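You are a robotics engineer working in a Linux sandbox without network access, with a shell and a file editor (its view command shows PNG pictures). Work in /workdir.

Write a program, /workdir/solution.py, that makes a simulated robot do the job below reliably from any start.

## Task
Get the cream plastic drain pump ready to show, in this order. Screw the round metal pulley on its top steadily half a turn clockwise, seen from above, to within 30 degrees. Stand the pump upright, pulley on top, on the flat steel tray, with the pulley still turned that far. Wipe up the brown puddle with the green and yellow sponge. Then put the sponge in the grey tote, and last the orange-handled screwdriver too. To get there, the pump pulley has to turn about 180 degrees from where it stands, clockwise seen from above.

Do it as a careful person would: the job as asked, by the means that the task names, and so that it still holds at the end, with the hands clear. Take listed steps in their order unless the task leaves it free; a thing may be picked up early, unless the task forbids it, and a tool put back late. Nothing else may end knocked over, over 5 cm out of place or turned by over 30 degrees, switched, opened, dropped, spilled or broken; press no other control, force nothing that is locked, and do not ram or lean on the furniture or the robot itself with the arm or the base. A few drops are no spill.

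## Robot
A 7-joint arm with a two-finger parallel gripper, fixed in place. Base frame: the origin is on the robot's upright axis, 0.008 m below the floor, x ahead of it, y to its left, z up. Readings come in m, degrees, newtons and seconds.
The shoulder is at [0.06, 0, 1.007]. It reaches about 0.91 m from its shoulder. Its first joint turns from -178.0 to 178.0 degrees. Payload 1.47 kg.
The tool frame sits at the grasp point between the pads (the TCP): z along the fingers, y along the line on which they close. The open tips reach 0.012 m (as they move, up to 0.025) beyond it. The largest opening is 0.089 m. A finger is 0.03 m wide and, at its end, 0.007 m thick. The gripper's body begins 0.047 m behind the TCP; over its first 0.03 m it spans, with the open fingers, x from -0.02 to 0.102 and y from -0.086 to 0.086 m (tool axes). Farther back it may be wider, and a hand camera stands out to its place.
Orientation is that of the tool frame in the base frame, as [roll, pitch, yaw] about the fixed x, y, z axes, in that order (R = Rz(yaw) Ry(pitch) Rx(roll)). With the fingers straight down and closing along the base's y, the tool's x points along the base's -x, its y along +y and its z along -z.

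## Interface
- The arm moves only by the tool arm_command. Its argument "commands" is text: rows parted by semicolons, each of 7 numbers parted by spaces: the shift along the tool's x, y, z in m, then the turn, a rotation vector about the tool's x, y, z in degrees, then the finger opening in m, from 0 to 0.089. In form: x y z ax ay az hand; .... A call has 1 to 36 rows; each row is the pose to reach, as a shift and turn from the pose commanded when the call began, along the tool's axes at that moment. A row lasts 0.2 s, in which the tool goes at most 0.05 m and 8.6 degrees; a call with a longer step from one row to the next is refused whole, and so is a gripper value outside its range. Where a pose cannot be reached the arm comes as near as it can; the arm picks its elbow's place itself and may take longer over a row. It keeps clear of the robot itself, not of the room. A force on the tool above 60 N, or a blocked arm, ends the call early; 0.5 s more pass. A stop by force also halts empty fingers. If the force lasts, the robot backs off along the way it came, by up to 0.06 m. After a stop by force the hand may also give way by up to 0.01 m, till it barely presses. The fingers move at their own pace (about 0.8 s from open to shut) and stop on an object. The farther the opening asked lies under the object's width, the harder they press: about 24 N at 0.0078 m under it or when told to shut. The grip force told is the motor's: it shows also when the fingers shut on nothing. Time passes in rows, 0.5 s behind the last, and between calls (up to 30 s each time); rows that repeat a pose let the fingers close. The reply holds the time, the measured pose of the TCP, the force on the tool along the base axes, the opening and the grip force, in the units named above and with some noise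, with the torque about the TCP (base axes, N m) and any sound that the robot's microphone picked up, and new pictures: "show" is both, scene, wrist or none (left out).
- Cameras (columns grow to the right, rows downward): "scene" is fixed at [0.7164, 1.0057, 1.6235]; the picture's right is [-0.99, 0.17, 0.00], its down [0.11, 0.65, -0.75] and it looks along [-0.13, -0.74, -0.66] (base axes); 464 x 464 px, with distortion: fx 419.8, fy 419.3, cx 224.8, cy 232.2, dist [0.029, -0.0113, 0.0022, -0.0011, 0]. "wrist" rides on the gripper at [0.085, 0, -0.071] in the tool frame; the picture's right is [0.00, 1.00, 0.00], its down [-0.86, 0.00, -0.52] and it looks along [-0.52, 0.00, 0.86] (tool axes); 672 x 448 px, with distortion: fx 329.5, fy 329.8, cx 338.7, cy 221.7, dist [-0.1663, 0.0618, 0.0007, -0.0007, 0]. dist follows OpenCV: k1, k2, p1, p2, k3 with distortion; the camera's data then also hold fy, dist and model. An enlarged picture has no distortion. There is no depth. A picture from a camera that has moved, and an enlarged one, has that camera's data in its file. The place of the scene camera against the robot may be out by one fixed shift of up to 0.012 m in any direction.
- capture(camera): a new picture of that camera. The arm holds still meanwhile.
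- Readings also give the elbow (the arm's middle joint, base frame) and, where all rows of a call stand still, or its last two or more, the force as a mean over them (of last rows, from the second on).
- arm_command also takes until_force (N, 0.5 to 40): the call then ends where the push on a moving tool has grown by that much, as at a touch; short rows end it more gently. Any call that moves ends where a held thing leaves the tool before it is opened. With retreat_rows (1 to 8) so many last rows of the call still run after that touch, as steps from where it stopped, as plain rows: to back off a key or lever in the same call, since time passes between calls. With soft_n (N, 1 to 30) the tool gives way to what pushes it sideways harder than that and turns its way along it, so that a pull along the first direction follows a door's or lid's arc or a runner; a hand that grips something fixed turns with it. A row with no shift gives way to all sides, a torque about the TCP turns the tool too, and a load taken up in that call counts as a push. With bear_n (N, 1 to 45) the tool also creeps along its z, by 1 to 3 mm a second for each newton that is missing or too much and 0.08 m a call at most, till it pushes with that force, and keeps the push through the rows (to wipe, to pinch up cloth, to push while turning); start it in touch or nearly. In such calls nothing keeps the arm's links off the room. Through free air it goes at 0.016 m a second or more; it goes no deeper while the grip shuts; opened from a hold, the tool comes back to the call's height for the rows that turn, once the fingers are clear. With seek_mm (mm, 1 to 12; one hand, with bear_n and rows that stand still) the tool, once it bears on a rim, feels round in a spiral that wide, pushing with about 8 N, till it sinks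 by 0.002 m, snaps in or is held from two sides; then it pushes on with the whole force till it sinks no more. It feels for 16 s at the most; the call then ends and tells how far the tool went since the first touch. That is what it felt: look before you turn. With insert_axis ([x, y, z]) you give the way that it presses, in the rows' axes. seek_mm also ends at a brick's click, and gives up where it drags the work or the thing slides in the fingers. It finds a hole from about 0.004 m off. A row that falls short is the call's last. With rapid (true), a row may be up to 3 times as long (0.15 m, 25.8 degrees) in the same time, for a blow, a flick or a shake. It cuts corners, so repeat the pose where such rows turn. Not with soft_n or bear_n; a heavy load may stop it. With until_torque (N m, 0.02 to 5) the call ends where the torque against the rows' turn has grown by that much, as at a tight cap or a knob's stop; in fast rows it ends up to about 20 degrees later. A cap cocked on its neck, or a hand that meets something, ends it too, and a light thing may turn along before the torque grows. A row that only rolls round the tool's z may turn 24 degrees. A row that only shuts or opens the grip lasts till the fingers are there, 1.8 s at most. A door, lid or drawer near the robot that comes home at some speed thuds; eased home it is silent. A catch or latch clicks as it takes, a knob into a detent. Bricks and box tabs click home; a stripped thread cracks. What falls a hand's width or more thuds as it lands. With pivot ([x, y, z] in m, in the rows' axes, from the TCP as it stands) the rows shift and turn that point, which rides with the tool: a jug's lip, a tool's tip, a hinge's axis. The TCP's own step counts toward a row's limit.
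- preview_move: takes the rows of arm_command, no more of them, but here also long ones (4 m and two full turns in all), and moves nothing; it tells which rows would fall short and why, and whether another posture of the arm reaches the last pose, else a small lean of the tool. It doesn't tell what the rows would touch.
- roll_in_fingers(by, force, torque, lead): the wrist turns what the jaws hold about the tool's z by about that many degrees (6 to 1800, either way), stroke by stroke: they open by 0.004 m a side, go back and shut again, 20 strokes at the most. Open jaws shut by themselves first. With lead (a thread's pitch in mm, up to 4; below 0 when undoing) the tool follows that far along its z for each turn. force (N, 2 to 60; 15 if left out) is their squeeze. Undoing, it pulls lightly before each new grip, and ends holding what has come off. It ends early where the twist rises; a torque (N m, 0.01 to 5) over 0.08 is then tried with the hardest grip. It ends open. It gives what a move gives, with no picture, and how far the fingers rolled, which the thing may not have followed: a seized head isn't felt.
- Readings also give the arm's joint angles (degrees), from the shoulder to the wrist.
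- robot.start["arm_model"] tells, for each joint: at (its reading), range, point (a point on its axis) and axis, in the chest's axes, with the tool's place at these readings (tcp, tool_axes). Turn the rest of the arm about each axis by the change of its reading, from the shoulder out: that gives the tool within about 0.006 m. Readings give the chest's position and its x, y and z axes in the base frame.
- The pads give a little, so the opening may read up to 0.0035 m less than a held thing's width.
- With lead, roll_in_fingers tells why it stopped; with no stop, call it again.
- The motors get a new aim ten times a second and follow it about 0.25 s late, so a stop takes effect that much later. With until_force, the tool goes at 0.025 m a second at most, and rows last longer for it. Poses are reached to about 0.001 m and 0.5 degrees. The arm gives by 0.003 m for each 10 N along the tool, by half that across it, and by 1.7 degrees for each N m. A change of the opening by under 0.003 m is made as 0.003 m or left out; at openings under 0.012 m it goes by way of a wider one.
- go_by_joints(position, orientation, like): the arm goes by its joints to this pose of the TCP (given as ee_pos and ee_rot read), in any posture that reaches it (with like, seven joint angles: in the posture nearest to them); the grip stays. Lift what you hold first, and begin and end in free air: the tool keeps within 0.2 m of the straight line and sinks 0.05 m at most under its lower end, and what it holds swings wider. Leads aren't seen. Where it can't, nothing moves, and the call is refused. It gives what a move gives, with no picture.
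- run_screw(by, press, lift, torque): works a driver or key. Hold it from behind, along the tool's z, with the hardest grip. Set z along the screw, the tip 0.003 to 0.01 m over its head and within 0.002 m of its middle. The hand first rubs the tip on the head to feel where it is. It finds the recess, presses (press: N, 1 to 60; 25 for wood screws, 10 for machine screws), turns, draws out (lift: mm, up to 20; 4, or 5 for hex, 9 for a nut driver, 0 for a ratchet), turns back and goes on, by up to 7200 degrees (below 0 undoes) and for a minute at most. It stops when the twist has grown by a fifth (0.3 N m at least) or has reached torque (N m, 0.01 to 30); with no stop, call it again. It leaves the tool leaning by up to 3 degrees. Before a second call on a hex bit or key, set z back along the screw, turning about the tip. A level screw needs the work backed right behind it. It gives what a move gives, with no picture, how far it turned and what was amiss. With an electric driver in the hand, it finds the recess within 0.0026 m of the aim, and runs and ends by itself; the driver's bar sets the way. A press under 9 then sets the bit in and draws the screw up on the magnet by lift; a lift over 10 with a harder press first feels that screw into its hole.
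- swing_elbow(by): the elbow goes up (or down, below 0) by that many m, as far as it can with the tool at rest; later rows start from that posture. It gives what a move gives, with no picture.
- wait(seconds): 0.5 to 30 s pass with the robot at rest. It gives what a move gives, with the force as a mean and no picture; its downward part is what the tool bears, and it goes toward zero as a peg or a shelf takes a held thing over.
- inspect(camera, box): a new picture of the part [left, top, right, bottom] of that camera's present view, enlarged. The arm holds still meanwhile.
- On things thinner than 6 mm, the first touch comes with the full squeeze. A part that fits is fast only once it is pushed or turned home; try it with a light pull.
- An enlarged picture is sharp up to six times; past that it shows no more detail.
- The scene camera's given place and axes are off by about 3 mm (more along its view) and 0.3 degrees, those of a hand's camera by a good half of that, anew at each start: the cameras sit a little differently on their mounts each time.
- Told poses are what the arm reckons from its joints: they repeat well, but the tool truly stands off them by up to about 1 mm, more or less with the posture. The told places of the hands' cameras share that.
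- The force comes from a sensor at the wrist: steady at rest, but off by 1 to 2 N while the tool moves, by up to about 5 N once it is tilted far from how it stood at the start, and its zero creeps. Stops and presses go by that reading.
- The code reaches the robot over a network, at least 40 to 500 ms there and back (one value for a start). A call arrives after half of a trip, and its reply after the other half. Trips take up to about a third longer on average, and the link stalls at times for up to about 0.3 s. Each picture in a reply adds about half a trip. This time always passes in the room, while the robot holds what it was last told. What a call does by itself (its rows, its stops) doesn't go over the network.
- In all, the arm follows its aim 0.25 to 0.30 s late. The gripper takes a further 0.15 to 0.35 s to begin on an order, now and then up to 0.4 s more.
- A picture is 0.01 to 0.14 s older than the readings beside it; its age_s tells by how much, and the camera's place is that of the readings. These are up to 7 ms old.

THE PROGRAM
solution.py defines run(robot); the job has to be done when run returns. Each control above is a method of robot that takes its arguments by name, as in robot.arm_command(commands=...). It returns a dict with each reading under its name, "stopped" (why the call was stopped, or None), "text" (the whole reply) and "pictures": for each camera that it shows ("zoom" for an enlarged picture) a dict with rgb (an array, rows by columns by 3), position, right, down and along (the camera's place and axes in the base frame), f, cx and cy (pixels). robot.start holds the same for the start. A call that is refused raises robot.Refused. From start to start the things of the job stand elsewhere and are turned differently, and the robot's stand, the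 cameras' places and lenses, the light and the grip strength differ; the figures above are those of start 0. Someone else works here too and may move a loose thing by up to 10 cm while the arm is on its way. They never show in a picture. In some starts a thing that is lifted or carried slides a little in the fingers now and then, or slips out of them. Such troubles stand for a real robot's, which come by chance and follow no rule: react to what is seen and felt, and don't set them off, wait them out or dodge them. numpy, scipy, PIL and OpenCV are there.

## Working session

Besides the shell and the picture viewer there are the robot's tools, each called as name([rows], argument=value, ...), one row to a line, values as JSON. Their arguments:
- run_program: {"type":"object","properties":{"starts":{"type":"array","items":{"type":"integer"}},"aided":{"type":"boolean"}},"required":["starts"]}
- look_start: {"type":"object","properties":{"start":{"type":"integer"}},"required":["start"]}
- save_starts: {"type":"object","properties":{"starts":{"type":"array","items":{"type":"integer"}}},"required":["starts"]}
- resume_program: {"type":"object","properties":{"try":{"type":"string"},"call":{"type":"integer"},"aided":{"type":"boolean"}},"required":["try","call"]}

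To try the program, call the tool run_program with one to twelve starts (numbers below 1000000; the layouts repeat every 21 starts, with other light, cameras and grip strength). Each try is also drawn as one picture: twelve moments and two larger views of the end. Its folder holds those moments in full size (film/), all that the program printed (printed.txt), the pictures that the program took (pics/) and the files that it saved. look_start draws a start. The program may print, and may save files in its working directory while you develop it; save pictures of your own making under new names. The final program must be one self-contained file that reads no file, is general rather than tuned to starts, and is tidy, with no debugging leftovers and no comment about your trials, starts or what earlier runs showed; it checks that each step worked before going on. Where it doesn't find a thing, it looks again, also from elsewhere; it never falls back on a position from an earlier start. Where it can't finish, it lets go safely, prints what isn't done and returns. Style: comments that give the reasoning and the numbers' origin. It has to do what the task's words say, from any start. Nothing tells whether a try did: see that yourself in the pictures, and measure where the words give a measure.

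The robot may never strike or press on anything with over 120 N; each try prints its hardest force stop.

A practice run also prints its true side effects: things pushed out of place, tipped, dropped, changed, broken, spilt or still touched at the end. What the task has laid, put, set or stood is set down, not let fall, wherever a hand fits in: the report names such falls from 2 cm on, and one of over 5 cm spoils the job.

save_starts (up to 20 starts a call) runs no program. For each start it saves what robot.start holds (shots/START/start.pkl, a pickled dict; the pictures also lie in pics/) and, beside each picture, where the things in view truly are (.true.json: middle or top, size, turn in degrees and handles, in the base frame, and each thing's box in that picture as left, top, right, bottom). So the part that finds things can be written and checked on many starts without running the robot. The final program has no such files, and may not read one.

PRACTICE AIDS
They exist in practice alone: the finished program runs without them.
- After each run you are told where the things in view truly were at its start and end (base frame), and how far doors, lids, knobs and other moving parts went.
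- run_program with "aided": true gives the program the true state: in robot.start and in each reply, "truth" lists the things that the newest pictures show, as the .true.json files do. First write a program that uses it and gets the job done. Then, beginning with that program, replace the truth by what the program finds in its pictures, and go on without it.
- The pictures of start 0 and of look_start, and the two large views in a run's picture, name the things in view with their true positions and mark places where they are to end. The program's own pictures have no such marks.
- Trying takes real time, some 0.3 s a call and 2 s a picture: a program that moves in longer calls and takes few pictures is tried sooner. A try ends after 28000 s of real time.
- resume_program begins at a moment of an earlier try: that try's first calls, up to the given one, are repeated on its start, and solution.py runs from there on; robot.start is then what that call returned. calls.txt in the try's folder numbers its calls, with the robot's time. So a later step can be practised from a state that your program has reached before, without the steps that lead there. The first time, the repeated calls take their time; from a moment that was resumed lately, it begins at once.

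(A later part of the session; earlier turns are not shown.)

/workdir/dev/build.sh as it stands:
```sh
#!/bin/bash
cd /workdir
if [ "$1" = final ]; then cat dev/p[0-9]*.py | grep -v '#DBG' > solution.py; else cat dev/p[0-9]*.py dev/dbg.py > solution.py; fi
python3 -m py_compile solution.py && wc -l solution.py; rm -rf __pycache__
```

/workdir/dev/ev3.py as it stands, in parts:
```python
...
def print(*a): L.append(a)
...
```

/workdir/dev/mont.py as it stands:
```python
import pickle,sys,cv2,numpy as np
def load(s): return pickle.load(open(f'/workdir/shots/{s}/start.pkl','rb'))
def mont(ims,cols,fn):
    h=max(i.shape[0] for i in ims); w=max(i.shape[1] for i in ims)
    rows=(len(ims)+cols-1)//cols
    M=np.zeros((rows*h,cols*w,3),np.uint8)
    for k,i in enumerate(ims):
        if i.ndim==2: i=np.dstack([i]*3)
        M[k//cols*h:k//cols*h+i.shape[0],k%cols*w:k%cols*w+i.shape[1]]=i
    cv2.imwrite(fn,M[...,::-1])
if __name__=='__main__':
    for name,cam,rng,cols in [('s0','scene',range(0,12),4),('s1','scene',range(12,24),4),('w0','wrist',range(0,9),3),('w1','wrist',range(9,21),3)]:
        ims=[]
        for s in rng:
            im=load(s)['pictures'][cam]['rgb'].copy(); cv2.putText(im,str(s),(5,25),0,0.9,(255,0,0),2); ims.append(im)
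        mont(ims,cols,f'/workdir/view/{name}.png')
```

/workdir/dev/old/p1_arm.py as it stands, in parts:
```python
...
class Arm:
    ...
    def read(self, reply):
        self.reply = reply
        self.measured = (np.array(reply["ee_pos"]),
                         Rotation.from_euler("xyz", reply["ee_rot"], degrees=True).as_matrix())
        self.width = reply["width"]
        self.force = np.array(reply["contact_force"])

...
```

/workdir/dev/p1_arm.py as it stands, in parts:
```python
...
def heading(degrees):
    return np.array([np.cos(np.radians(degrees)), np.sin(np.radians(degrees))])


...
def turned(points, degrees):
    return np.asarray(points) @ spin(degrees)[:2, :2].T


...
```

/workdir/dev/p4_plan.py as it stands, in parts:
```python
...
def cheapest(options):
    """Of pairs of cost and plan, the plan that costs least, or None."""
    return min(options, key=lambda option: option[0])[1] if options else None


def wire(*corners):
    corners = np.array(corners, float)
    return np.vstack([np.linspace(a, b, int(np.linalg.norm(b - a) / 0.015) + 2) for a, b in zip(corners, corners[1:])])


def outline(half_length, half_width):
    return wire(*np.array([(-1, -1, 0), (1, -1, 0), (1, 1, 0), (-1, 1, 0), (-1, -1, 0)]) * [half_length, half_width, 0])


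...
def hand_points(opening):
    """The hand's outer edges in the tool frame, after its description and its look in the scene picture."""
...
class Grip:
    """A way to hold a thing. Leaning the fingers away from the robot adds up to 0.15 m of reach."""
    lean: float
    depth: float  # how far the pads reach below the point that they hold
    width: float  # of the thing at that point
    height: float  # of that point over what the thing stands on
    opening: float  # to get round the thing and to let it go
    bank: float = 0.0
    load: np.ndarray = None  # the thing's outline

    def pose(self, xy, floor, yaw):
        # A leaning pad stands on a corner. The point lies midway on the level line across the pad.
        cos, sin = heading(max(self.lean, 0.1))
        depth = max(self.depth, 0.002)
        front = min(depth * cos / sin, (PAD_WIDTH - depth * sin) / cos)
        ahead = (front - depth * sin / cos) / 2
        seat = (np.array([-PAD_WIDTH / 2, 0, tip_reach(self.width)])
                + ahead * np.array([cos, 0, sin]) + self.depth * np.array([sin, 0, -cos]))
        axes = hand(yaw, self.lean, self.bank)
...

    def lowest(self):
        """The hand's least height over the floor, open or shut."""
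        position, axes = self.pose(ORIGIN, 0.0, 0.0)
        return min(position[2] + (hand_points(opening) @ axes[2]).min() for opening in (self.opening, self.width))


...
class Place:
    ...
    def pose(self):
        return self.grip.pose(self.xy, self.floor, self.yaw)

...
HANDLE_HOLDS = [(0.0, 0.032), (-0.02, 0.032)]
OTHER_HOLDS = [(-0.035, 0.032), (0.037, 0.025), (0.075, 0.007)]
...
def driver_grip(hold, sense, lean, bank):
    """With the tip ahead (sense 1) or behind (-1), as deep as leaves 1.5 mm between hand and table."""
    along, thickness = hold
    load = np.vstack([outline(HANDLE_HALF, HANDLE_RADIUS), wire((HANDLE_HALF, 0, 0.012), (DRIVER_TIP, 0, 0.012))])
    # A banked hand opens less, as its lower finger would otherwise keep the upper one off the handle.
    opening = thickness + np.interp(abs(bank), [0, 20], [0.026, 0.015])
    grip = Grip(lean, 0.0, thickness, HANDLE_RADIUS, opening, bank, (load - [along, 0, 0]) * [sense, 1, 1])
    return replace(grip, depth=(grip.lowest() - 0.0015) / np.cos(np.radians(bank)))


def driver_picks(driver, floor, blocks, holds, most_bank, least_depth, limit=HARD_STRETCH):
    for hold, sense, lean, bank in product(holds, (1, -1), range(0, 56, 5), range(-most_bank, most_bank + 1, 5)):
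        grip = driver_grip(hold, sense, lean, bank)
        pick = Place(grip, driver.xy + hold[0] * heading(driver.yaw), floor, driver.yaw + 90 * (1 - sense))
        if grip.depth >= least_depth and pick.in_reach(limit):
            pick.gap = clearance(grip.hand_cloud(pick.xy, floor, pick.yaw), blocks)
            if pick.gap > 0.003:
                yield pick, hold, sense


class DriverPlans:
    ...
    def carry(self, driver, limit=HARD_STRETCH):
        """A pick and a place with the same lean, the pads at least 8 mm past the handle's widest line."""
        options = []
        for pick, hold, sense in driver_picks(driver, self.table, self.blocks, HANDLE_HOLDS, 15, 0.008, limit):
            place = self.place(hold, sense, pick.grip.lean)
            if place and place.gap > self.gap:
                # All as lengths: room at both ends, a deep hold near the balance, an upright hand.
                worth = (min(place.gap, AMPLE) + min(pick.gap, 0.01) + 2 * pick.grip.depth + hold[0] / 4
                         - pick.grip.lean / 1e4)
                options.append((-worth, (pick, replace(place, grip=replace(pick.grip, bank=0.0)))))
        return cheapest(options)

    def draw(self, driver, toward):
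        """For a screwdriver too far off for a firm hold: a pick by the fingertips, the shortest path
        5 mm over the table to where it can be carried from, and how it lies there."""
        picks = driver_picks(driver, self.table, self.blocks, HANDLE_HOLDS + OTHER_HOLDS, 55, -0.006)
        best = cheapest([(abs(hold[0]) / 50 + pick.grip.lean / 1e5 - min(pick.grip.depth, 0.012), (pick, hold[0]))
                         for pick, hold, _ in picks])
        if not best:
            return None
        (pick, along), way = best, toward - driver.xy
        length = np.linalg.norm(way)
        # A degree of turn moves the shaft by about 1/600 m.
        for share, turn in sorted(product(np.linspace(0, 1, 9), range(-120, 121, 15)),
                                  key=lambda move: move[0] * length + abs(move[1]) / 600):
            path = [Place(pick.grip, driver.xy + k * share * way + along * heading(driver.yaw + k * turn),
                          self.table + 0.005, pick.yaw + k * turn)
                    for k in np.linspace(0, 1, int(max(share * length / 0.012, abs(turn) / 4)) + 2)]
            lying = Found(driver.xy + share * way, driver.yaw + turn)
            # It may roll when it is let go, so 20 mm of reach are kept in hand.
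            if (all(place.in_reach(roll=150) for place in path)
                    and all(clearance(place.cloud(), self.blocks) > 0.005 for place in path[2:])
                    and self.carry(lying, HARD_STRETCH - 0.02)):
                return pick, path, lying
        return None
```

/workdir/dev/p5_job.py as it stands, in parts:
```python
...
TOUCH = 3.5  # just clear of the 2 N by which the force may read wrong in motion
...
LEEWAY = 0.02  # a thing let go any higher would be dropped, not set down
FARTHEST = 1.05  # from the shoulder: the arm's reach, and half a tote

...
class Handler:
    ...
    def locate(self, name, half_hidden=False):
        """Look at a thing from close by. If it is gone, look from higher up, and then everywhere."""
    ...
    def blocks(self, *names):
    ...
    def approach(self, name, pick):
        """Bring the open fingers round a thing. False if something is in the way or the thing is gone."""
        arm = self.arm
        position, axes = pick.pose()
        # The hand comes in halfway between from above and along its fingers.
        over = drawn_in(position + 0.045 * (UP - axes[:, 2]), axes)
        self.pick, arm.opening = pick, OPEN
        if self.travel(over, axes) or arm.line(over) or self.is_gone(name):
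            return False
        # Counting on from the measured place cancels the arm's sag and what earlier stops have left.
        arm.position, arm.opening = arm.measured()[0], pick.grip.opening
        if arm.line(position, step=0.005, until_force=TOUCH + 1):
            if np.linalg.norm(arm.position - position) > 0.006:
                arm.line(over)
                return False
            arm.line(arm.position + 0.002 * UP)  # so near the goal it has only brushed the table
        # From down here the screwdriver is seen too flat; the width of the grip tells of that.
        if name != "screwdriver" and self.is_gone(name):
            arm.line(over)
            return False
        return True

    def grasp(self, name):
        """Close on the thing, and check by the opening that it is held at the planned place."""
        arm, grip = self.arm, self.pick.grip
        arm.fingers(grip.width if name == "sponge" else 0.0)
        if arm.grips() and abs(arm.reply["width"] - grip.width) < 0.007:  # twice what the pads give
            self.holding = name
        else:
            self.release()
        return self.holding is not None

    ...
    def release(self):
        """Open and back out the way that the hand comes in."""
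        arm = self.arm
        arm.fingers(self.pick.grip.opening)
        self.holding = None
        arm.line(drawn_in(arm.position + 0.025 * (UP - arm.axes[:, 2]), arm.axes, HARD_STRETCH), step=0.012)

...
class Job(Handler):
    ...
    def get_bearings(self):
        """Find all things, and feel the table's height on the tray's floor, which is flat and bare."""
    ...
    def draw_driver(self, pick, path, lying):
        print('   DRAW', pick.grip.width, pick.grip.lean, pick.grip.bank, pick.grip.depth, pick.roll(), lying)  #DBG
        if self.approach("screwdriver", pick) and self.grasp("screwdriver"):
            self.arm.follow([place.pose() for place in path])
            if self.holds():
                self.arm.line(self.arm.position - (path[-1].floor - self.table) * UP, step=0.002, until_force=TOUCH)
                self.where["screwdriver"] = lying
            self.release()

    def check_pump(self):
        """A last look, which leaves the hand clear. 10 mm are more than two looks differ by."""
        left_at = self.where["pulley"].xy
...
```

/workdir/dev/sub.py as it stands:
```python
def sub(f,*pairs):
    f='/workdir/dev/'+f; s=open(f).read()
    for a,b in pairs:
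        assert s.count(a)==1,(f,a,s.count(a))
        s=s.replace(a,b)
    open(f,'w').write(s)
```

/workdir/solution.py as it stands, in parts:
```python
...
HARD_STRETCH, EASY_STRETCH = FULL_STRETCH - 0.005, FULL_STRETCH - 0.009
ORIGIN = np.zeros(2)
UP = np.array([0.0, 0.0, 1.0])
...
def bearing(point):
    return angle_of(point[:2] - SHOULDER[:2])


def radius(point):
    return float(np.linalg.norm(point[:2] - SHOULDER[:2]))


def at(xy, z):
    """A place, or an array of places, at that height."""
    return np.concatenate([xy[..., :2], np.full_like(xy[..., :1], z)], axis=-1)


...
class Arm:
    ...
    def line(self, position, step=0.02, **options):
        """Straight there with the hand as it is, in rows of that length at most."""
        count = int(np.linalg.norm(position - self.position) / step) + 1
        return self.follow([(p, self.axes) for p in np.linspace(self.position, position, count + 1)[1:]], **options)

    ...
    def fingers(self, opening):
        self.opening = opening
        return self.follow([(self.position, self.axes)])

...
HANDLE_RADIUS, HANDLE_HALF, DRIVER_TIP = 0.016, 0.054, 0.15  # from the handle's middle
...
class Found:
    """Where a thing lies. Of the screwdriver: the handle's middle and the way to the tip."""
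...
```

```bash
cd /workdir && grep -E 'DRAW|FOUND #.. screw|MOVED\? scr' runs/016_start60/log.txt | cut -c1-75; grep -E 'DRAW' runs/0{09,1[0-5]}_*/log.txt runs/016_start59/log.txt | cut -c1-110; python3 - <<'E'
import pickle,cv2,numpy as np,sys
sys.path.insert(0,'dev')
from mont import mont
S=pickle.load(open('runs/016_start60/shots.pkl','rb'))
mont([S[k]['pic']['rgb'] for k in (40,41,42,47)],2,'view/a.png')
E
```

```text
   FOUND #29 screwdriver ([0.9222, 0.0749], 273, 0.71, '') true None None
   FOUND #41 screwdriver ([0.9221, 0.0758], 273, 0.7, '') true None None
   DRAW 0.007 0 40 0.0036114709133572543 87.48243585710378 Found(xy=array([
   MOVED? screwdriver [ 0. 12.] 0.74
   FOUND #46 screwdriver ([0.9222, 0.0766], 273, 0.69, '') true None None
   DRAW 0.007 0 40 0.0036114709133572543 87.02034741409312 Found(xy=array([
   MOVED? screwdriver [-3.  9.] 0.73
   FOUND #51 screwdriver ([0.9215, 0.0767], 275, 0.71, '') true None None
   DRAW 0.007 0 40 0.0036114709133572543 85.57936168864768 Found(xy=array([
   MOVED? screwdriver [-3.  9.] 0.73
   FOUND #56 screwdriver ([0.9212, 0.0758], 275, 0.72, '') true None None
   DRAW 0.007 0 40 0.0036114709133572543 84.74189632791808 Found(xy=array([
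   MOVED? screwdriver [-3.  9.] 0.74
   FOUND #61 screwdriver ([0.9212, 0.0759], 276, 0.66, '') true None None
   DRAW 0.007 5 40 0.003586207707290008 83.80770633697944 Found(xy=array([ 
   MOVED? screwdriver [-3.  9.] 0.74
   FOUND #66 screwdriver ([0.9201, 0.0741], 283, 0.61, '') true None None
   DRAW 0.007 0 45 0.0022929552336401387 77.2466119512855 Found(xy=array([ 
   MOVED? screwdriver [-9. -6.] 0.7
   FOUND #71 screwdriver ([0.917, 0.0729], 286, 0.66, '') true None None
   DRAW 0.007 5 45 0.0022676920275728958 74.2277589029224 Found(xy=array([0
   MOVED? screwdriver [-3. -3.] 0.75
   FOUND #76 screwdriver ([0.9162, 0.0751], 286, 0.64, '') true None None
   DRAW 0.007 5 45 0.0022676920275728958 74.1750178700749 Found(xy=array([0
   MOVED? screwdriver [-6.  0.] 0.74
   FOUND #81 screwdriver ([0.9165, 0.0732], 286, 0.62, '') true None None
   DRAW 0.007 5 45 0.0022676920275728958 73.83875160487861 Found(xy=array([
   MOVED? screwdriver [-3. -3.] 0.74
runs/010_start18/log.txt:   DRAW 0.075 5 40 0.003586207707290008 -85.40551847048323 0.041047945378472915 -60
runs/010_start18/log.txt:   DRAW 0.075 5 40 0.003586207707290008 -85.44018704362145 0.041062572777527964 -60
runs/010_start18/log.txt:   DRAW 0.075 5 40 0.003586207707290008 -85.23986360943007 0.040957415993906954 -60
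runs/010_start18/log.txt:   DRAW 0.075 5 40 0.003586207707290008 -85.33100217645926 0.041012640385198626 -60
runs/012_start15/log.txt:   DRAW 0.007 5 -50 0.0008680261959432085 79.09225853076481 Found(xy=array([0.7825661
runs/012_start15/log.txt:   DRAW 0.007 20 35 0.004872613033659041 72.27609985601975 Found(xy=array([0.78793576
runs/012_start15/log.txt:   DRAW 0.007 25 30 0.006133959646775126 59.81349046308617 Found(xy=array([0.86651129
runs/012_start17/log.txt:   DRAW 0.007 45 10 0.011015266778937811 58.35823958360709 Found(xy=array([0.20572305
runs/013_start19/log.txt:   DRAW 0.032 55 5 0.012543148383282285 9.653415907800081 Found(xy=array([0.54619522,
runs/015_start40/log.txt:   DRAW 0.032 55 5 0.012543148383282285 9.495269276760382 Found(xy=array([0.54813419,
runs/016_start59/log.txt:   DRAW 0.007 30 15 0.009670996132841244 59.69534093718022 Found(xy=array([0.20802798
```

View /workdir/view/a.png

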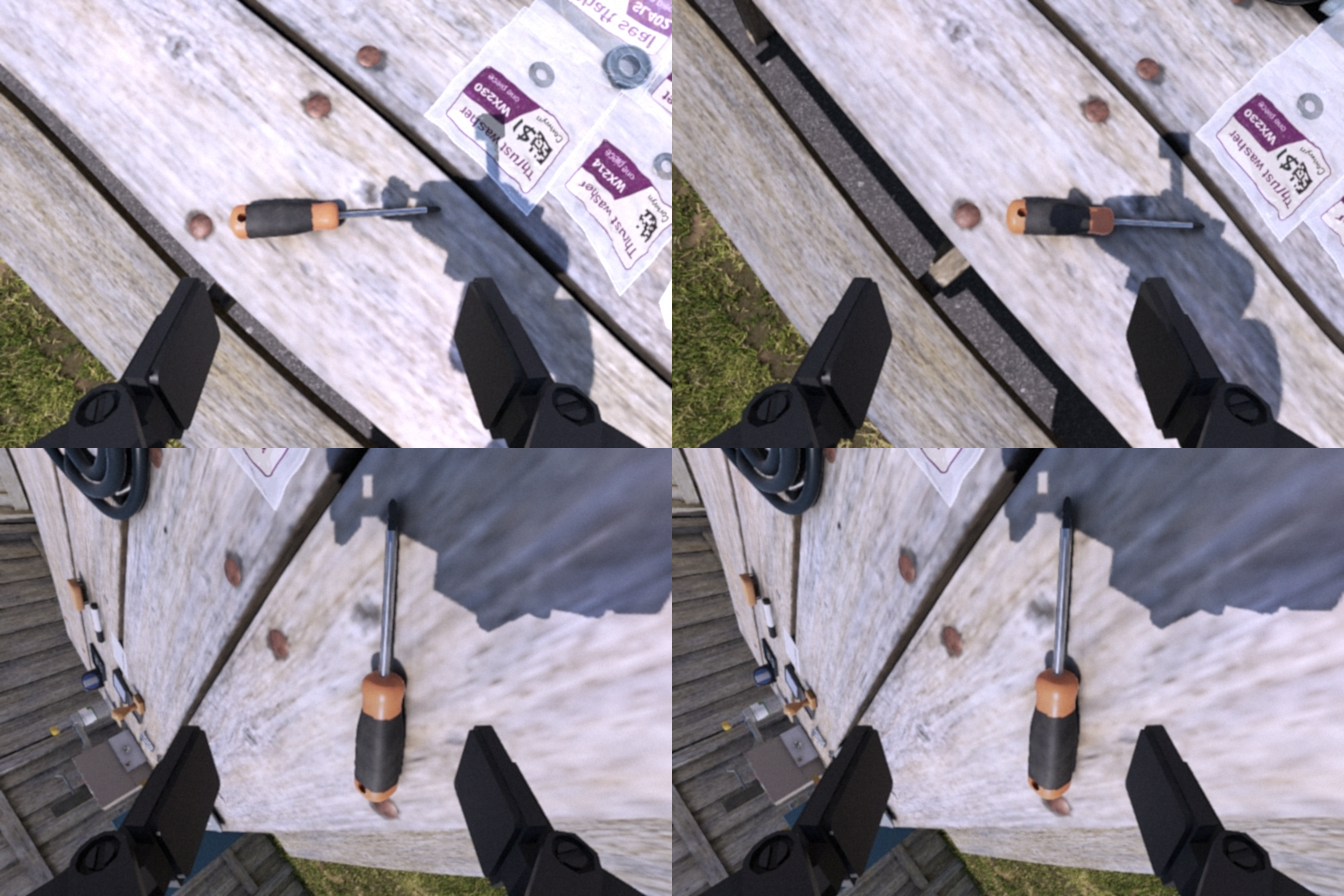

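```bash
cd /workdir && cat > dev/t13.py <<'E'
import sys,glob,pickle,numpy as np
src=''.join(l for f in sorted(glob.glob('/workdir/dev/p[0-9]*.py')) for l in open(f) if '#DBG' not in l); exec(src)
E=[]
for d in sorted(glob.glob('/workdir/runs/01[1-4]_*')):
    S=pickle.load(open(d+'/shots.pkl','rb')); o=[]
    for k,s in enumerate(S):
        f=[x for x in s.get('found',[]) if x[0]=='screwdriver']
        if not f or 'survey' in s['tag'] or not f[0][1]: continue
        xy,yaw,sc=f[0][1]; T=s['truth'].get('cross screwdriver')
        if not T or sc<.47: continue
        p=xy+.08*heading(yaw); c=np.array(T['centre'][:2]); l=turned(p-c,-T['yaw']); h=turned(xy-c,-T['yaw'])
        o.append('%.0f/%.0f/%.0f'%(1000*l[0]-30,1000*h[1],1000*l[1])); E.append(l[1])
    print(d[-11:],*o)
print(np.percentile(np.abs(E),[50,90,95,100]))
E
python3 dev/t13.py;  n=$(grep -n 'Done: put the sponge' runs/016_start58/log.txt | head -1 | cut -d: -f1); sed -n "$((n+6)),\$p" runs/016_start58/log.txt | cut -c1-200 | sed 's/T \[[^]]*\]//' | grep -vE 'w 0.088' | head -32
```

```text
/011_start0 -0/-2/-3 1/-3/-4 -5/-3/-6 -12/-3/-7 2/-3/-3
/011_start1 0/-3/-3
011_start11 3/-1/-1 3/-1/-1 1/1/-0 1/-0/5 5/3/3 1/1/1
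011_start13 -1/-2/2 -1/4/3 -1/-2/3 -1/-1/-4 -0/-2/-0 -0/5/4 -1/3/2 -2/-2/0
011_start16 2/4/3 -0/-2/2 1/-1/2 0/-2/-2
/011_start2 2/-7/-7 2/-6/-5 2/-6/-5 -0/-8/-8 2/-6/-7 -1/-3/-7 5/-3/-2
/011_start3 1/1/-0 2/1/0 -3/1/0 -10/2/1 -1/2/-0
/011_start4 2/-1/3 4/5/4 3/2/4 -0/-1/-0
/011_start6 0/1/-1 0/2/-0 -1/0/-2 -3/1/-2 6/2/3
/011_start7 -2/3/2 -2/4/3 -1/5/7 3/4/3
/011_start8 0/-1/-2 2/-1/-2 0/2/2
/011_start9 3/1/2 2/2/2 3/0/-1 3/-0/-2 3/0/-0 3/-1/-2 2/1/1 2/1/-0 4/0/1
/012_start1 -1/2/-2 -1/2/-2 -1/2/-2 -1/2/-2 -1/2/-2 -1/2/-2 -2/2/-2 -1/2/-2 -1/2/-2 -1/2/-2
012_start12 1/-2/-1 1/-2/-1 1/-1/-5
012_start15 4/2/-1 4/2/1 2/-5/6 4/-3/0 2/-5/-0 1/-4/-2 -2/-3/2 -5/-2/1
012_start17 2/-2/-2 2/-1/0 2/-0/-0 -2/0/2
012_start19 -0/-1/2 -0/-1/2 -0/-1/2 0/-0/2 -0/0/3 0/-1/2 -0/-0/2 -0/0/2 0/-1/1 -1/-0/2
012_start20 3/4/1 3/4/1 4/3/5
/013_start1 -1/2/-2 -1/2/-2 1/4/7
013_start11 0/0/-1 1/0/-1 1/1/-4
013_start14 -1/0/-1 -1/0/-1 -1/-1/-2 -0/-0/-6
013_start16 -1/-0/2 -1/-0/2 -1/-1/1
013_start19 -0/-1/2 -0/-1/2 0/-1/2 0/1/3
/013_start6 0/0/-5 -0/1/-5 2/2/3
/014_start0 -1/-2/-4 -1/-3/-4 -1/-2/-4 -1/-2/-4 0/-2/-5 -1/-2/-4 1/-7/-29 5/-0/2 1/-3/-3
014_start10 1/-0/-2 1/-0/-3 1/-0/-2 1/-0/-2 2/-1/-1 1/-1/-3 2/2/9 1/1/-1 2/0/4
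/014_start2 0/-4/-6 0/-4/-6 0/-4/-6 -0/-4/-6 3/-1/-4 4/-1/-1 4/-0/3
/014_start5 -1/0/2 -1/0/2 -1/-0/2 -0/-0/2 -1/-1/4 -1/-1/4 0/1/5
[0.00211351 0.00569453 0.00659232 0.02860037]
   FOUND #41 screwdriver ([0.574, 0.5401], 231, 0.77, '') true None None
   PICK 35 0 0.014500000000000004 4.947728568409275 PLACE [ 0.85447924 -0.25140678] 29.24281706830513 0.010779077652446413
   MOVED? screwdriver [0. 0.] 0.94
   t=302.2 [0.5691 0.5338 0.7841] err [-0.4 -0.8  0.6] 0.2 F [-0.3, 0.6, -0.3]  w 0.0581 0.0 [33, 51, 14, 90, -26, 6, 12] 
   t=304.3 [0.569  0.5338 0.7842] err [-0.5 -0.8  0.7] 0.1 F [-0.2, 0.5, -0.5]  w 0.0 19.8 [33, 51, 14, 90, -26, 6, 12] 
   t=306.2 [0.569  0.5338 0.7842] err [-0.5 -0.8  0.7] 0.1 F [-0.1, 0.5, -0.5]  w 0.0576 0.1 [33, 51, 14, 90, -26, 6, 12] 
   t=308.6 [0.5607 0.523  0.829 ] err [ 0.1 -0.4  0. ] 0.2 F [0.2, 0.5, 0.0]  w 0.0576 0.0 [30, 44, 16, 95, -26, 9, 11] 
   t=310.9 [0.5605 0.5224 0.9536] err [-0.1 -1.   0.3] 0.2 F [0.0, 0.3, -0.5]  w 0.0576 0.0 [23, 33, 27, 92, -21, 24, 7] 
   FOUND #44 tote ([0.8773, -0.2468], 102, 0.57, '') true None None
   FOUND #46 screwdriver ([0.6381, 0.4814], 225, 0.77, '') true None None
   FOUND #48 screwdriver ([0.6374, 0.4819], 226, 0.76, '') true None None
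   PICK 35 0 0.014500000000000004 5.776912263387544 PLACE [ 0.85455873 -0.2514805 ] 29.24117572148276 0.010852115888655691
   MOVED? screwdriver [0. 0.] 0.93
   t=345.0 [0.6323 0.4769 0.7834] err [-0.1  0.1 -0.1] 0.2 F [0.0, 0.9, -0.4]  w 0.0576 0.1 [26, 52, 15, 87, -26, 8, 10] 
   t=347.4 [0.6319 0.4768 0.7836] err [-0.5 -0.   0.1] 0.2 F [0.5, 0.7, -0.2]  w 0.0336 27.2 [26, 52, 15, 88, -26, 8, 10] 
   LIF 0.063 0.063
   t=350.6 [0.6061 0.3621 0.9533] err [-0.6 -0.1  0. ] 0.2 F [0.2, 0.8, -1.5]  w 0.0336 27.2 [-6, 23, 40, 111, -15, 18, -5] 
   t=356.8 [ 0.8376 -0.2432  0.9533] err [-0.7 -0.4  0. ] 0.2 F [0.0, 0.7, -1.6]  w 0.0329 25.1 [-10, 59, -8, 43, -16, 50, 41] 
   t=364.2 [ 0.8489 -0.2464  0.7923] err [-0.8 -0.1  0.8] 0.3 F [0.0, 0.6, -0.6]  w 0.0329 24.3 [-10, 75, -10, 39, -16, 39, 46] 
   t=366.1 [ 0.8489 -0.2465  0.7886] err [-0.8 -0.2 -0. ] 0.1 F [0.0, 0.5, 0.3]  w 0.0324 24.5 [-10, 75, -11, 39, -16, 38, 47] stopped in row 5: the force on the tool changed by
   t=367.8 [ 0.8489 -0.2465  0.7885] err [-0.8 -0.2 -0.1] 0.2 F [-0.1, 0.6, -0.4]  w 0.0581 0.0 [-10, 75, -11, 39, -16, 38, 47] 
   t=369.6 [ 0.8385 -0.236   0.8331] err [-1.4 -0.1 -1. ] 0.2 F [0.0, 0.4, -0.1]  w 0.0581 0.0 [-8, 65, -11, 52, -17, 36, 48] 
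   t=371.8 [ 0.8395 -0.2362  0.9529] err [-0.4 -0.3 -0.4] 0.1 F [0.1, 0.3, -0.1]  w 0.0581 0.0 [-9, 59, -10, 43, -14, 50, 42] 
   FOUND #51 tote ([0.8772, -0.2467], 102, 0.57, '') true None None
   FOUND #53 screwdriver ([0.8556, -0.251], 134, 0.76, '') true None None
Done: put the screwdriver in the tote.
   FOUND #54 pulley ([0.66, 0.1564], 13, 0.76, '') true None None
Done: check that the pump still stands on the tray.
```

```bash
cd /workdir && python3 - <<'E'
import pickle,cv2,numpy as np,sys
sys.path.insert(0,'dev')
from mont import mont
S=pickle.load(open('runs/016_start58/shots.pkl','rb'))
T=pickle.load(open('runs/014_start2/shots.pkl','rb'))
ks=[k for k,s in enumerate(T) if any(f[0]=='screwdriver' for f in s['found']) and 'survey' not in s['tag']]
c=lambda s: cv2.resize(s['pic']['rgb'][90:314,170:506],None,fx=2,fy=2,interpolation=cv2.INTER_CUBIC)
mont([c(S[52]),c(S[53]),c(T[ks[0]-1]),c(T[ks[0]])],2,'view/a.png')
print(T[ks[0]]['truth']['cross screwdriver'])
E
python3 - <<'E'
import pickle,glob,numpy as np
for d in sorted(glob.glob('/workdir/runs/01[1-4]_*')):
    S=pickle.load(open(d+'/shots.pkl','rb')); o=[]
    for s in S:
        T=s['truth'].get('cross screwdriver')
        if T and s['table']:
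            x=(T.get('tilt'),T['centre'][2])
            if x not in o: o.append(x)
    print(d[-11:],round(S[-1]['table'],3),o)
E
```

```text
{'name': 'cross screwdriver', 'centre': [0.666, 0.401, 0.767], 'size': [0.204, 0.034, 0.031], 'yaw': 91.0, 'tilt': 0, 'foot_top_z': [0.751, 0.782], 'handles': [[0.667, 0.345, 0.766]]}
/011_start0 0.768 [(0, 0.783), (0, 0.787)]
/011_start1 0.755 [(0, 0.77)]
011_start11 0.756 [(0, 0.772), (0, 0.776)]
011_start13 0.75 [(0, 0.765), (22, 0.765), (22, 0.769)]
011_start16 0.753 [(0, 0.768), (0, 0.772)]
/011_start2 0.752 [(0, 0.767), (0, 0.771)]
/011_start3 0.757 [(0, 0.772), (0, 0.776)]
/011_start4 0.759 [(0, 0.774), (0, 0.778)]
/011_start6 0.752 [(0, 0.767), (22, 0.771)]
/011_start7 0.754 [(0, 0.769), (0, 0.773)]
/011_start8 0.763 [(0, 0.778), (0, 0.782)]
/011_start9 0.758 [(0, 0.773), (157, 0.766), (173, 0.765), (173, 0.769)]
/012_start1 0.755 [(0, 0.77)]
012_start12 0.764 [(0, 0.78), (0, 0.784)]
012_start15 0.758 [(0, 0.773), (91, 0.772), (95, 0.772), (100, 0.771), (101, 0.771), (102, 0.771), (100, 0.77), (101, 0.774)]
012_start17 0.758 [(0, 0.774), (0, 0.778)]
012_start19 0.77 [(0, 0.785), (0, 0.789)]
012_start20 0.758 [(0, 0.773), (0, 0.777)]
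/013_start1 0.755 [(0, 0.77), (0, 0.774)]
013_start11 0.756 [(0, 0.772), (0, 0.776)]
013_start14 0.762 [(0, 0.777), (79, 0.779)]
013_start16 0.753 [(0, 0.768), (0, 0.772)]
013_start19 0.77 [(0, 0.785), (0, 0.789)]
/013_start6 0.752 [(0, 0.767), (0, 0.771)]
/014_start0 0.768 [(0, 0.783), (171, 0.775), (173, 0.779)]
014_start10 0.753 [(0, 0.769), (173, 0.761), (173, 0.765)]
/014_start2 0.751 [(0, 0.767), (173, 0.759), (173, 0.763)]
/014_start5 0.767 [(0, 0.781), (22, 0.781), (22, 0.785)]
```

View /workdir/view/a.png

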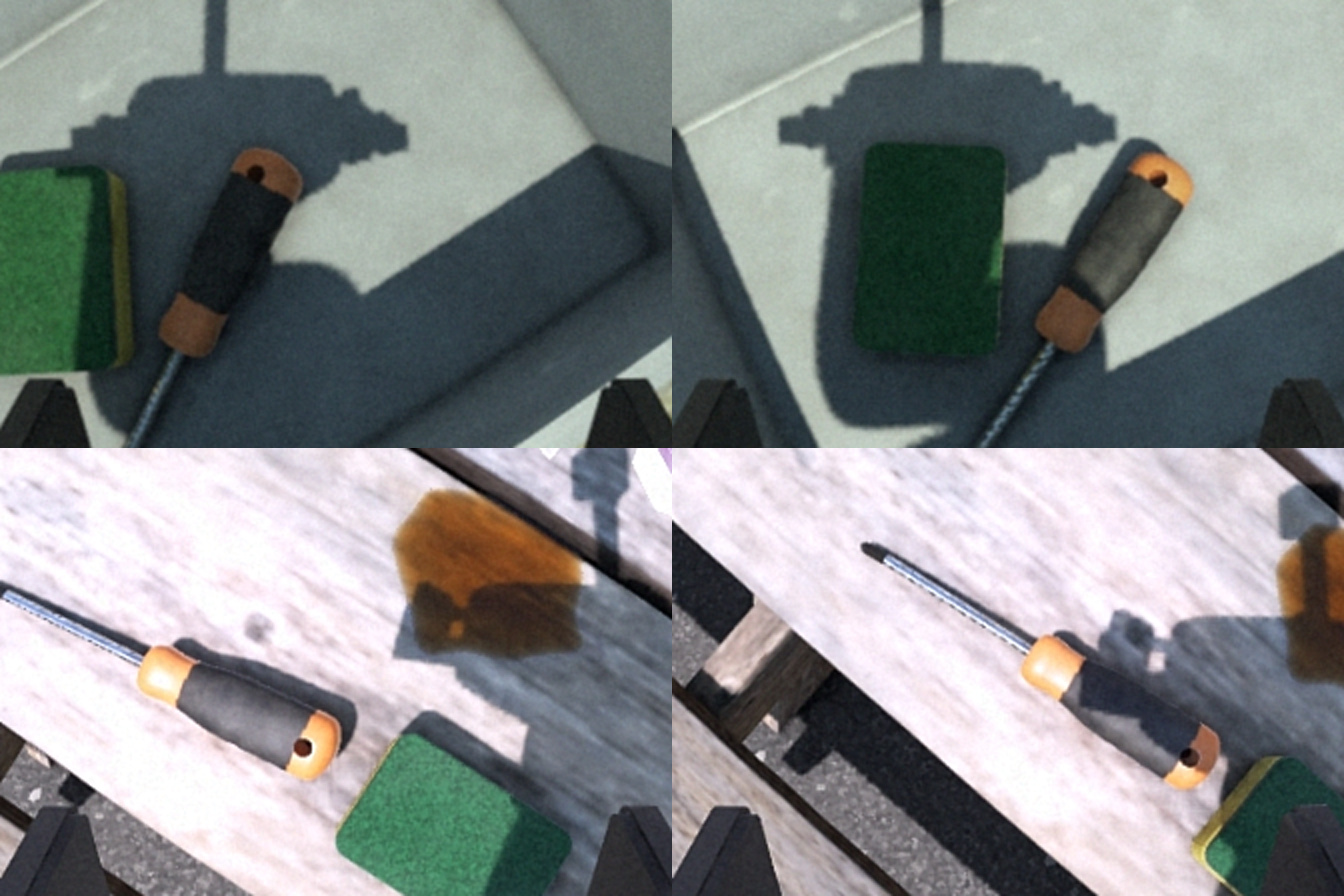

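```bash
cd /workdir && mkdir -p dev/old/v3 && cp dev/p[0-9]*.py dev/old/v3/ && python3 - <<'E'
exec(open('dev/sub.py').read())
sub('p4_plan.py',
("""    load: np.ndarray = None  # the thing's outline
""","""    load: np.ndarray = None  # the thing's outline
    sink: float = 0.0  # how much higher the hand stands while it is open
"""),
('''    def lowest(self):
        """The hand's least height over the floor, open or shut."""
        position, axes = self.pose(ORIGIN, 0.0, 0.0)
        return min(position[2] + (hand_points(opening) @ axes[2]).min() for opening in (self.opening, self.width))
''','''    def lowest(self, opening):
        """The hand's least height over the floor."""
        position, axes = self.pose(ORIGIN, 0.0, 0.0)
        return position[2] + (hand_points(opening) @ axes[2]).min()

    def purchase(self):
        """The depth to spare on a round thing: friction holds it until the tips are 30 degrees short."""
        return self.depth + self.width / 4
'''),
('''    load = np.vstack([outline(HANDLE_HALF, HANDLE_RADIUS), wire((HANDLE_HALF, 0, 0.012), (DRIVER_TIP, 0, 0.012))])
    # A banked hand opens less, as its lower finger would otherwise keep the upper one off the handle.
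    opening = thickness + np.interp(abs(bank), [0, 20], [0.026, 0.015])
    grip = Grip(lean, 0.0, thickness, HANDLE_RADIUS, opening, bank, (load - [along, 0, 0]) * [sense, 1, 1])
    return replace(grip, depth=(grip.lowest() - 0.0015) / np.cos(np.radians(bank)))
''','''    load = np.vstack([outline(HANDLE_HALF, HANDLE_RADIUS), wire((HANDLE_HALF, 0, 0), (DRIVER_TIP, 0, 0))])
    height = np.interp(along, [0, DRIVER_TIP], [HANDLE_RADIUS, 0.0035])  # it rests on handle and tip
    opening = thickness + 0.026  # twice the cameras' error on either side
    grip = Grip(lean, 0.0, thickness, height, opening, bank, (load - [along, 0, 0]) * [sense, 1, 1])
    return replace(grip, depth=(grip.lowest(thickness) - 0.0015) / np.cos(np.radians(bank)),
                   sink=max(0.0, grip.lowest(thickness) - grip.lowest(opening)))
'''),
("holds, most_bank, least_depth, limit=HARD_STRETCH):","holds, most_bank, least_purchase, limit=HARD_STRETCH):"),
("if grip.depth >= least_depth and","if grip.purchase() >= least_purchase and"),
('''the pads at least 8 mm past the handle's widest line."""''','''with half the handle's thickness of purchase."""'''),
("HANDLE_HOLDS, 15, 0.008, limit)","HANDLE_HOLDS, 15, HANDLE_RADIUS, limit)"),
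("HANDLE_HOLDS + OTHER_HOLDS, 55, -0.006)","HANDLE_HOLDS + OTHER_HOLDS, 55, 0.0)"),
("min(pick.grip.depth, 0.012), (pick, hold[0]))","min(pick.grip.purchase(), 0.02), (pick, hold[0]))"),
)
sub('p5_job.py',
("""        position, axes = pick.pose()
        # The hand comes in""","""        position, axes = replace(pick, floor=pick.floor + pick.grip.sink).pose()
        # The hand comes in"""),
("""        arm, grip = self.arm, self.pick.grip
        arm.fingers(""","""        arm, grip = self.arm, self.pick.grip
        if grip.sink:  # a banked hand sinks as it closes, so that its lower finger slides in along the table
            for opening in np.linspace(grip.opening, grip.width + SLACK, 4)[1:]:
                arm.fingers(opening)
                arm.line(arm.position - grip.sink / 3 * UP)
        arm.fingers("""),
("""                self.where["screwdriver"] = lying
            self.release()
""","""                self.where["screwdriver"] = lying
            self.arm.fingers(pick.grip.width + SLACK)  # any wider, the lower finger would meet the table
            self.arm.line(self.arm.position - 0.02 * self.arm.axes[:, 2], step=0.005)
            self.release()
"""),
("""FARTHEST = 1.05""","""SLACK = 0.005  # opened by this much beyond a thing's width, the pads just clear it
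FARTHEST = 1.05"""),
)
E
cat > dev/test_draw.py <<'E'


def _run(robot):
    job=Job(robot); arm=job.arm
    job.get_bearings()
    for err in (0,-.004,.004,-.007,.007,None):
        d=job.locate('screwdriver'); T=TRUTH['cross screwdriver']
        if err is None: break
        true=np.array(T['centre'][:2])-.048*heading(T['yaw'])
        print('seen-true',np.round(1000*(d.xy-true)@heading(bearing(true)),1),'r',round(radius(true),4),'tilt',T['tilt'],'err',err)
        d=Found(true+err*heading(bearing(true)),d.yaw); job.where['screwdriver']=d
        picks=list(driver_picks(d,job.table,job.blocks('pulley'),HANDLE_HOLDS+OTHER_HOLDS,55,0.0))
        best=cheapest([(abs(h[0])/50+p.grip.lean/1e5-min(p.grip.purchase(),.02),(p,h)) for p,h,_ in picks])
        if not best: print('none'); continue
        p,h=best; g=p.grip
        ok=job.approach('screwdriver',p); ok2=ok and job.grasp('screwdriver')
        o=[h,g.lean,g.bank,round(g.depth,4),round(g.sink,4),ok,ok2,arm.reply['width'],arm.reply['contact_force']]
        if ok2:
            p0=arm.position.copy()
            arm.line(p0+.005*UP); arm.line(p0+at(-.02*heading(bearing(p0)),.005),step=.002); o.append(arm.reply['width'])
            arm.line(p0+.005*UP,step=.002); o.append(arm.reply['width'])
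            arm.line(p0+at(-err*heading(bearing(p0)),.005))
            arm.line(arm.position-.005*UP,step=.002,until_force=TOUCH)
            arm.fingers(g.width+SLACK); o.append(arm.reply['contact_force']); arm.line(arm.position-.02*arm.axes[:,2],step=.005); job.release()
        print(*o)
E
dev/build.sh; cat dev/test_draw.py >> solution.py
```

```text
1462 solution.py
```

run_program(starts=[18,60], aided=true)

```text
start 18: the program ran to its end; ended at 240 s after 135 calls; force stops 0; side effects: sponge was laid on the spill, not wiped over it; picture: runs/017_start18/film.png
truly, at the start (base frame, m): pump pulley middle [0.765, -0.463, 0.884], turned to 0.0 degrees (shut 0.0, open 360.0); drain pump middle [0.784, -0.461, 0.814], turned 49.0 degrees; steel tray inside top [0.54, -0.378, 0.761], turned 122.0 degrees; sponge middle [0.652, -0.135, 0.776]; cross screwdriver middle [0.927, 0.024, 0.775], turned -84.0 degrees
truly, at the end (base frame, m): pump pulley middle [0.765, -0.463, 0.884], turned to 0.0 degrees (shut 0.0, open 360.0); drain pump middle [0.784, -0.461, 0.814], turned 49.0 degrees; sponge middle [0.652, -0.135, 0.776]; cross screwdriver middle [0.933, 0.024, 0.775], turned -92.0 degrees; thrust washer bag middle [1.058, -0.18, 0.762], turned 49.0 degrees
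truly, parts that move: pump pulley turns from 0 (shut) to 360 (open) degrees: 0 at the start, 0 to 0 on the way, 0 at the end; seventy-five cent push bar slides from 0 (shut) to 58 (open) mm: -0 at the start, -0 to -0 on the way, -0 at the end; fifty cent push bar slides from 0 (shut) to 58 (open) mm: -0 at the start, -0 to -0 on the way, -0 at the end
seen-true 1.5 r 0.865 tilt 0 err 0
(0.0, 0.032) 0 40 -0.0003 0.0058 True True 0.032 [-0.6, 0.6, 0.2] 0.032 0.032 [-0.2, 0.5, 0.1]
seen-true 1.7 r 0.8657 tilt 0 err -0.004
(0.0, 0.032) 0 40 -0.0003 0.0058 True True 0.03 [-0.8, 0.1, 1.9] 0.03 0.03 [-0.5, 0.3, 0.3]
seen-true 0.3 r 0.8708 tilt 0 err 0.004
(0.0, 0.032) 0 45 -0.0025 0.0068 True True 0.0317 [-0.2, 0.7, 0.4] 0.0314 0.0314 [-0.5, 0.4, 0.3]
seen-true 1.5 r 0.8716 tilt 0 err -0.007
(0.0, 0.032) 0 40 -0.0003 0.0058 True True 0.0284 [-0.6, 0.3, 2.9] 0.0284 0.0284 [-0.6, 0.4, 0.4]
seen-true 1.3 r 0.8776 tilt 0 err 0.007
(0.0, 0.032) 5 -45 -0.0025 0.0069 False False 0.0888 [-0.5, 0.2, -0.1]

start 60: the program ran to its end; ended at 224 s after 128 calls; force stops 0; side effects: sponge was laid on the spill, not wiped over it; picture: runs/017_start60/film.png
truly, at the start (base frame, m): pump pulley middle [0.765, -0.463, 0.884], turned to 0.0 degrees (shut 0.0, open 360.0); drain pump middle [0.784, -0.461, 0.814], turned 49.0 degrees; steel tray inside top [0.54, -0.378, 0.761], turned 122.0 degrees; sponge middle [0.652, -0.135, 0.776]; sale box top [0.468, -0.756, 0.763], turned 139.0 degrees; cross screwdriver middle [0.927, 0.024, 0.775], turned -84.0 degrees
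truly, at the end (base frame, m): pump pulley middle [0.765, -0.463, 0.884], turned to 0.0 degrees (shut 0.0, open 360.0); drain pump middle [0.784, -0.461, 0.814], turned 49.0 degrees; steel tray inside top [0.54, -0.379, 0.761], turned 122.0 degrees; sponge middle [0.652, -0.135, 0.776]; cross screwdriver middle [0.93, 0.024, 0.775], turned -91.0 degrees; thrust washer bag middle [1.058, -0.18, 0.762], turned 49.0 degrees
truly, parts that move: pump pulley turns from 0 (shut) to 360 (open) degrees: 0 at the start, 0 to 0 on the way, 0 at the end; seventy-five cent push bar slides from 0 (shut) to 58 (open) mm: -0 at the start, -0 to -0 on the way, -0 at the end; fifty cent push bar slides from 0 (shut) to 58 (open) mm: -0 at the start, -0 to -0 on the way, -0 at the end
seen-true 1.0 r 0.865 tilt 0 err 0
(0.0, 0.032) 0 40 -0.0003 0.0058 True True 0.0317 [-0.6, -0.1, 0.3] 0.0317 0.0317 [-0.9, 0.1, 0.2]
seen-true 0.3 r 0.8676 tilt 0 err -0.004
(0.0, 0.032) 0 40 -0.0003 0.0058 True True 0.0304 [-0.5, 0.3, 1.1] 0.0304 0.0304 [-0.8, 0.2, 0.2]
seen-true 0.2 r 0.8707 tilt 0 err 0.004
(0.0, 0.032) 0 45 -0.0025 0.0068 True True 0.0304 [-1.3, 0.1, -0.1] 0.0304 0.0304 [-1.0, -0.1, 0.2]
seen-true 0.8 r 0.8708 tilt 0 err -0.007
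(0.0, 0.032) 0 40 -0.0003 0.0058 True False 0.0579 [-1.0, -0.5, -0.2]
seen-true 0.9 r 0.8738 tilt 0 err 0.007
(0.0, 0.032) 0 45 -0.0025 0.0068 False False 0.0888 [-1.0, -0.3, 0.3]
```

```bash
cd /workdir && for s in 18 60; do n=$(grep -n 'err 0.007' runs/017_start$s/log.txt | cut -d: -f1); sed -n "$n,$((n+5))p" runs/017_start$s/log.txt | cut -c1-220; grep MOVED runs/017_start$s/log.txt; done; sed -n '/err 0$/,/seen-true.*err -0.004/p' runs/017_start18/log.txt | sed 's/T \[[^]]*\]//' | cut -c1-150 | head -14
```

```text
seen-true 1.3 r 0.8776 tilt 0 err 0.007
   t=230.5 [0.8906 0.0754 0.9596] err [0.6 0.8 0.2] 0.2 F [-0.5, 0.5, 0.5] T [-0.04, 0.0, -0.04] w 0.0888 0.1 [-1, 52, 10, 62, -22, 22, -68] 
   t=232.3 [0.8909 0.0753 0.8792] err [0.9 0.7 0.3] 0.1 F [-0.5, 0.2, -0.1] T [-0.01, -0.06, -0.02] w 0.0888 0.0 [0, 58, 7, 64, -23, 14, -65] 
   MOVED? screwdriver [-15.   0.] 0.84
(0.0, 0.032) 5 -45 -0.0025 0.0069 False False 0.0888 [-0.5, 0.2, -0.1]
   t=234.3 [0.8903 0.0755 0.9591] err [ 0.3  0.9 -0.3] 0.1 F [-0.5, 0.2, 0.2] T [-0.02, -0.04, -0.02] w 0.0888 0.1 [0, 52, 8, 62, -19, 22, -70] 
   MOVED? screwdriver [-3.  6.] 0.76
   MOVED? screwdriver [0. 6.] 0.76
   MOVED? screwdriver [-9.  6.] 0.75
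   MOVED? screwdriver [0. 3.] 0.72
   MOVED? screwdriver [-15.   0.] 0.84
seen-true 0.9 r 0.8738 tilt 0 err 0.007
   t=215.4 [0.8875 0.0713 0.9598] err [ 0.6 -0.6 -0.2] 0.2 F [-1.0, -0.2, 0.4] T [0.02, -0.06, 0.04] w 0.0888 0.0 [7, 50, -3, 64, -5, 20, 100] 
   t=217.1 [0.8874 0.0715 0.8783] err [ 0.5 -0.4 -0.5] 0.2 F [-1.0, -0.3, 0.3] T [0.02, -0.09, 0.03] w 0.0888 0.1 [8, 57, -4, 67, -5, 12, 100] 
   MOVED? screwdriver [-15.   6.] 0.72
(0.0, 0.032) 0 45 -0.0025 0.0068 False False 0.0888 [-1.0, -0.3, 0.3]
   t=218.9 [0.8866 0.0715 0.9592] err [-0.3 -0.4 -0.8] 0.1 F [-0.8, -0.3, -0.1] T [0.03, -0.12, 0.04] w 0.0888 0.2 [6, 50, -2, 65, -7, 20, 101] 
   MOVED? screwdriver [0. 6.] 0.77
   MOVED? screwdriver [3. 6.] 0.78
   MOVED? screwdriver [-9.  6.] 0.75
   MOVED? screwdriver [6. 6.] 0.76
   MOVED? screwdriver [-15.   6.] 0.72
seen-true 1.5 r 0.865 tilt 0 err 0
   t=74.2 [0.8773 0.0701 0.9591] err [ 0.2  0.4 -0.3] 0.2 F [-0.3, 0.3, 0.2]  w 0.0888 0.1 [17, 51, -20, 62, 22, 30, 82] 
   t=75.7 [0.8776 0.0693 0.88  ] err [ 0.5 -0.4  0.2] 0.3 F [-0.4, 0.5, 0.1]  w 0.0888 0.0 [16, 57, -17, 65, 24, 21, 80] 
   MOVED? screwdriver [-3.  6.] 0.76
   t=79.9 [0.9056 0.0706 0.8007] err [-0.4 -0.4  0.4] 0.3 F [-0.2, 0.4, 0.1]  w 0.0581 0.1 [12, 74, -16, 45, 23, 22, 82] 
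   t=80.9 [0.9054 0.0705 0.7995] err [-0.6 -0.5 -0.8] 0.3 F [-0.3, 0.5, 0.2]  w 0.0508 0.0 [12, 74, -16, 45, 23, 22, 82] 
   t=81.8 [0.9054 0.0708 0.7972] err [-0.6 -0.2 -1.2] 0.3 F [-0.4, 0.4, 0.3]  w 0.0508 0.0 [12, 75, -16, 45, 23, 22, 83] 
   t=83.0 [0.9054 0.0708 0.7974] err [-0.6 -0.2 -1. ] 0.3 F [-0.4, 0.4, 0.3]  w 0.0439 0.1 [12, 75, -16, 45, 23, 22, 83] 
   t=83.8 [0.9055 0.0704 0.7963] err [-0.5 -0.6 -0.1] 0.2 F [0.0, 0.5, 0.5]  w 0.0439 0.0 [12, 75, -16, 45, 23, 22, 83] 
   t=85.1 [0.9053 0.0704 0.7963] err [-0.7 -0.6 -0.1] 0.3 F [-0.3, 0.4, 0.1]  w 0.037 0.1 [12, 75, -16, 45, 23, 22, 83] 
   t=85.9 [0.9052 0.0704 0.7938] err [-0.8 -0.6 -0.7] 0.3 F [-0.4, 0.3, 0.2]  w 0.037 0.1 [12, 75, -16, 45, 23, 22, 83] 
   t=87.2 [0.9056 0.0713 0.7938] err [-0.4  0.3 -0.7] 0.3 F [-0.6, 0.6, 0.2]  w 0.032 28.2 [12, 75, -16, 44, 23, 22, 83] 
   t=88.0 [0.9056 0.0717 0.7987] err [-0.4  0.7 -0.8] 0.3 F [-0.4, 0.4, -0.9]  w 0.032 27.8 [12, 75, -16, 45, 23, 22, 83] 
   t=90.6 [0.8857 0.0697 0.7993] err [-0.3  0.3 -0.2] 0.3 F [-0.2, 0.5, -0.4]  w 0.032 28.4 [14, 67, -14, 59, 25, 16, 79] 
```

```bash
cd /workdir && dev/build.sh; cat dev/t10.py | head -40
```

```text
1462 solution.py
__name__='x'
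exec(open('/workdir/dev/t8.py').read())
for s in (6,11,14,16):
    for k in range(4):
        J=layout(s); rs=np.random.RandomState(k); t=J.where['tote']; t.xy=t.xy+.006*k*heading(bearing(t.xy))
        print(s,k,plan(J),flush=True)
```

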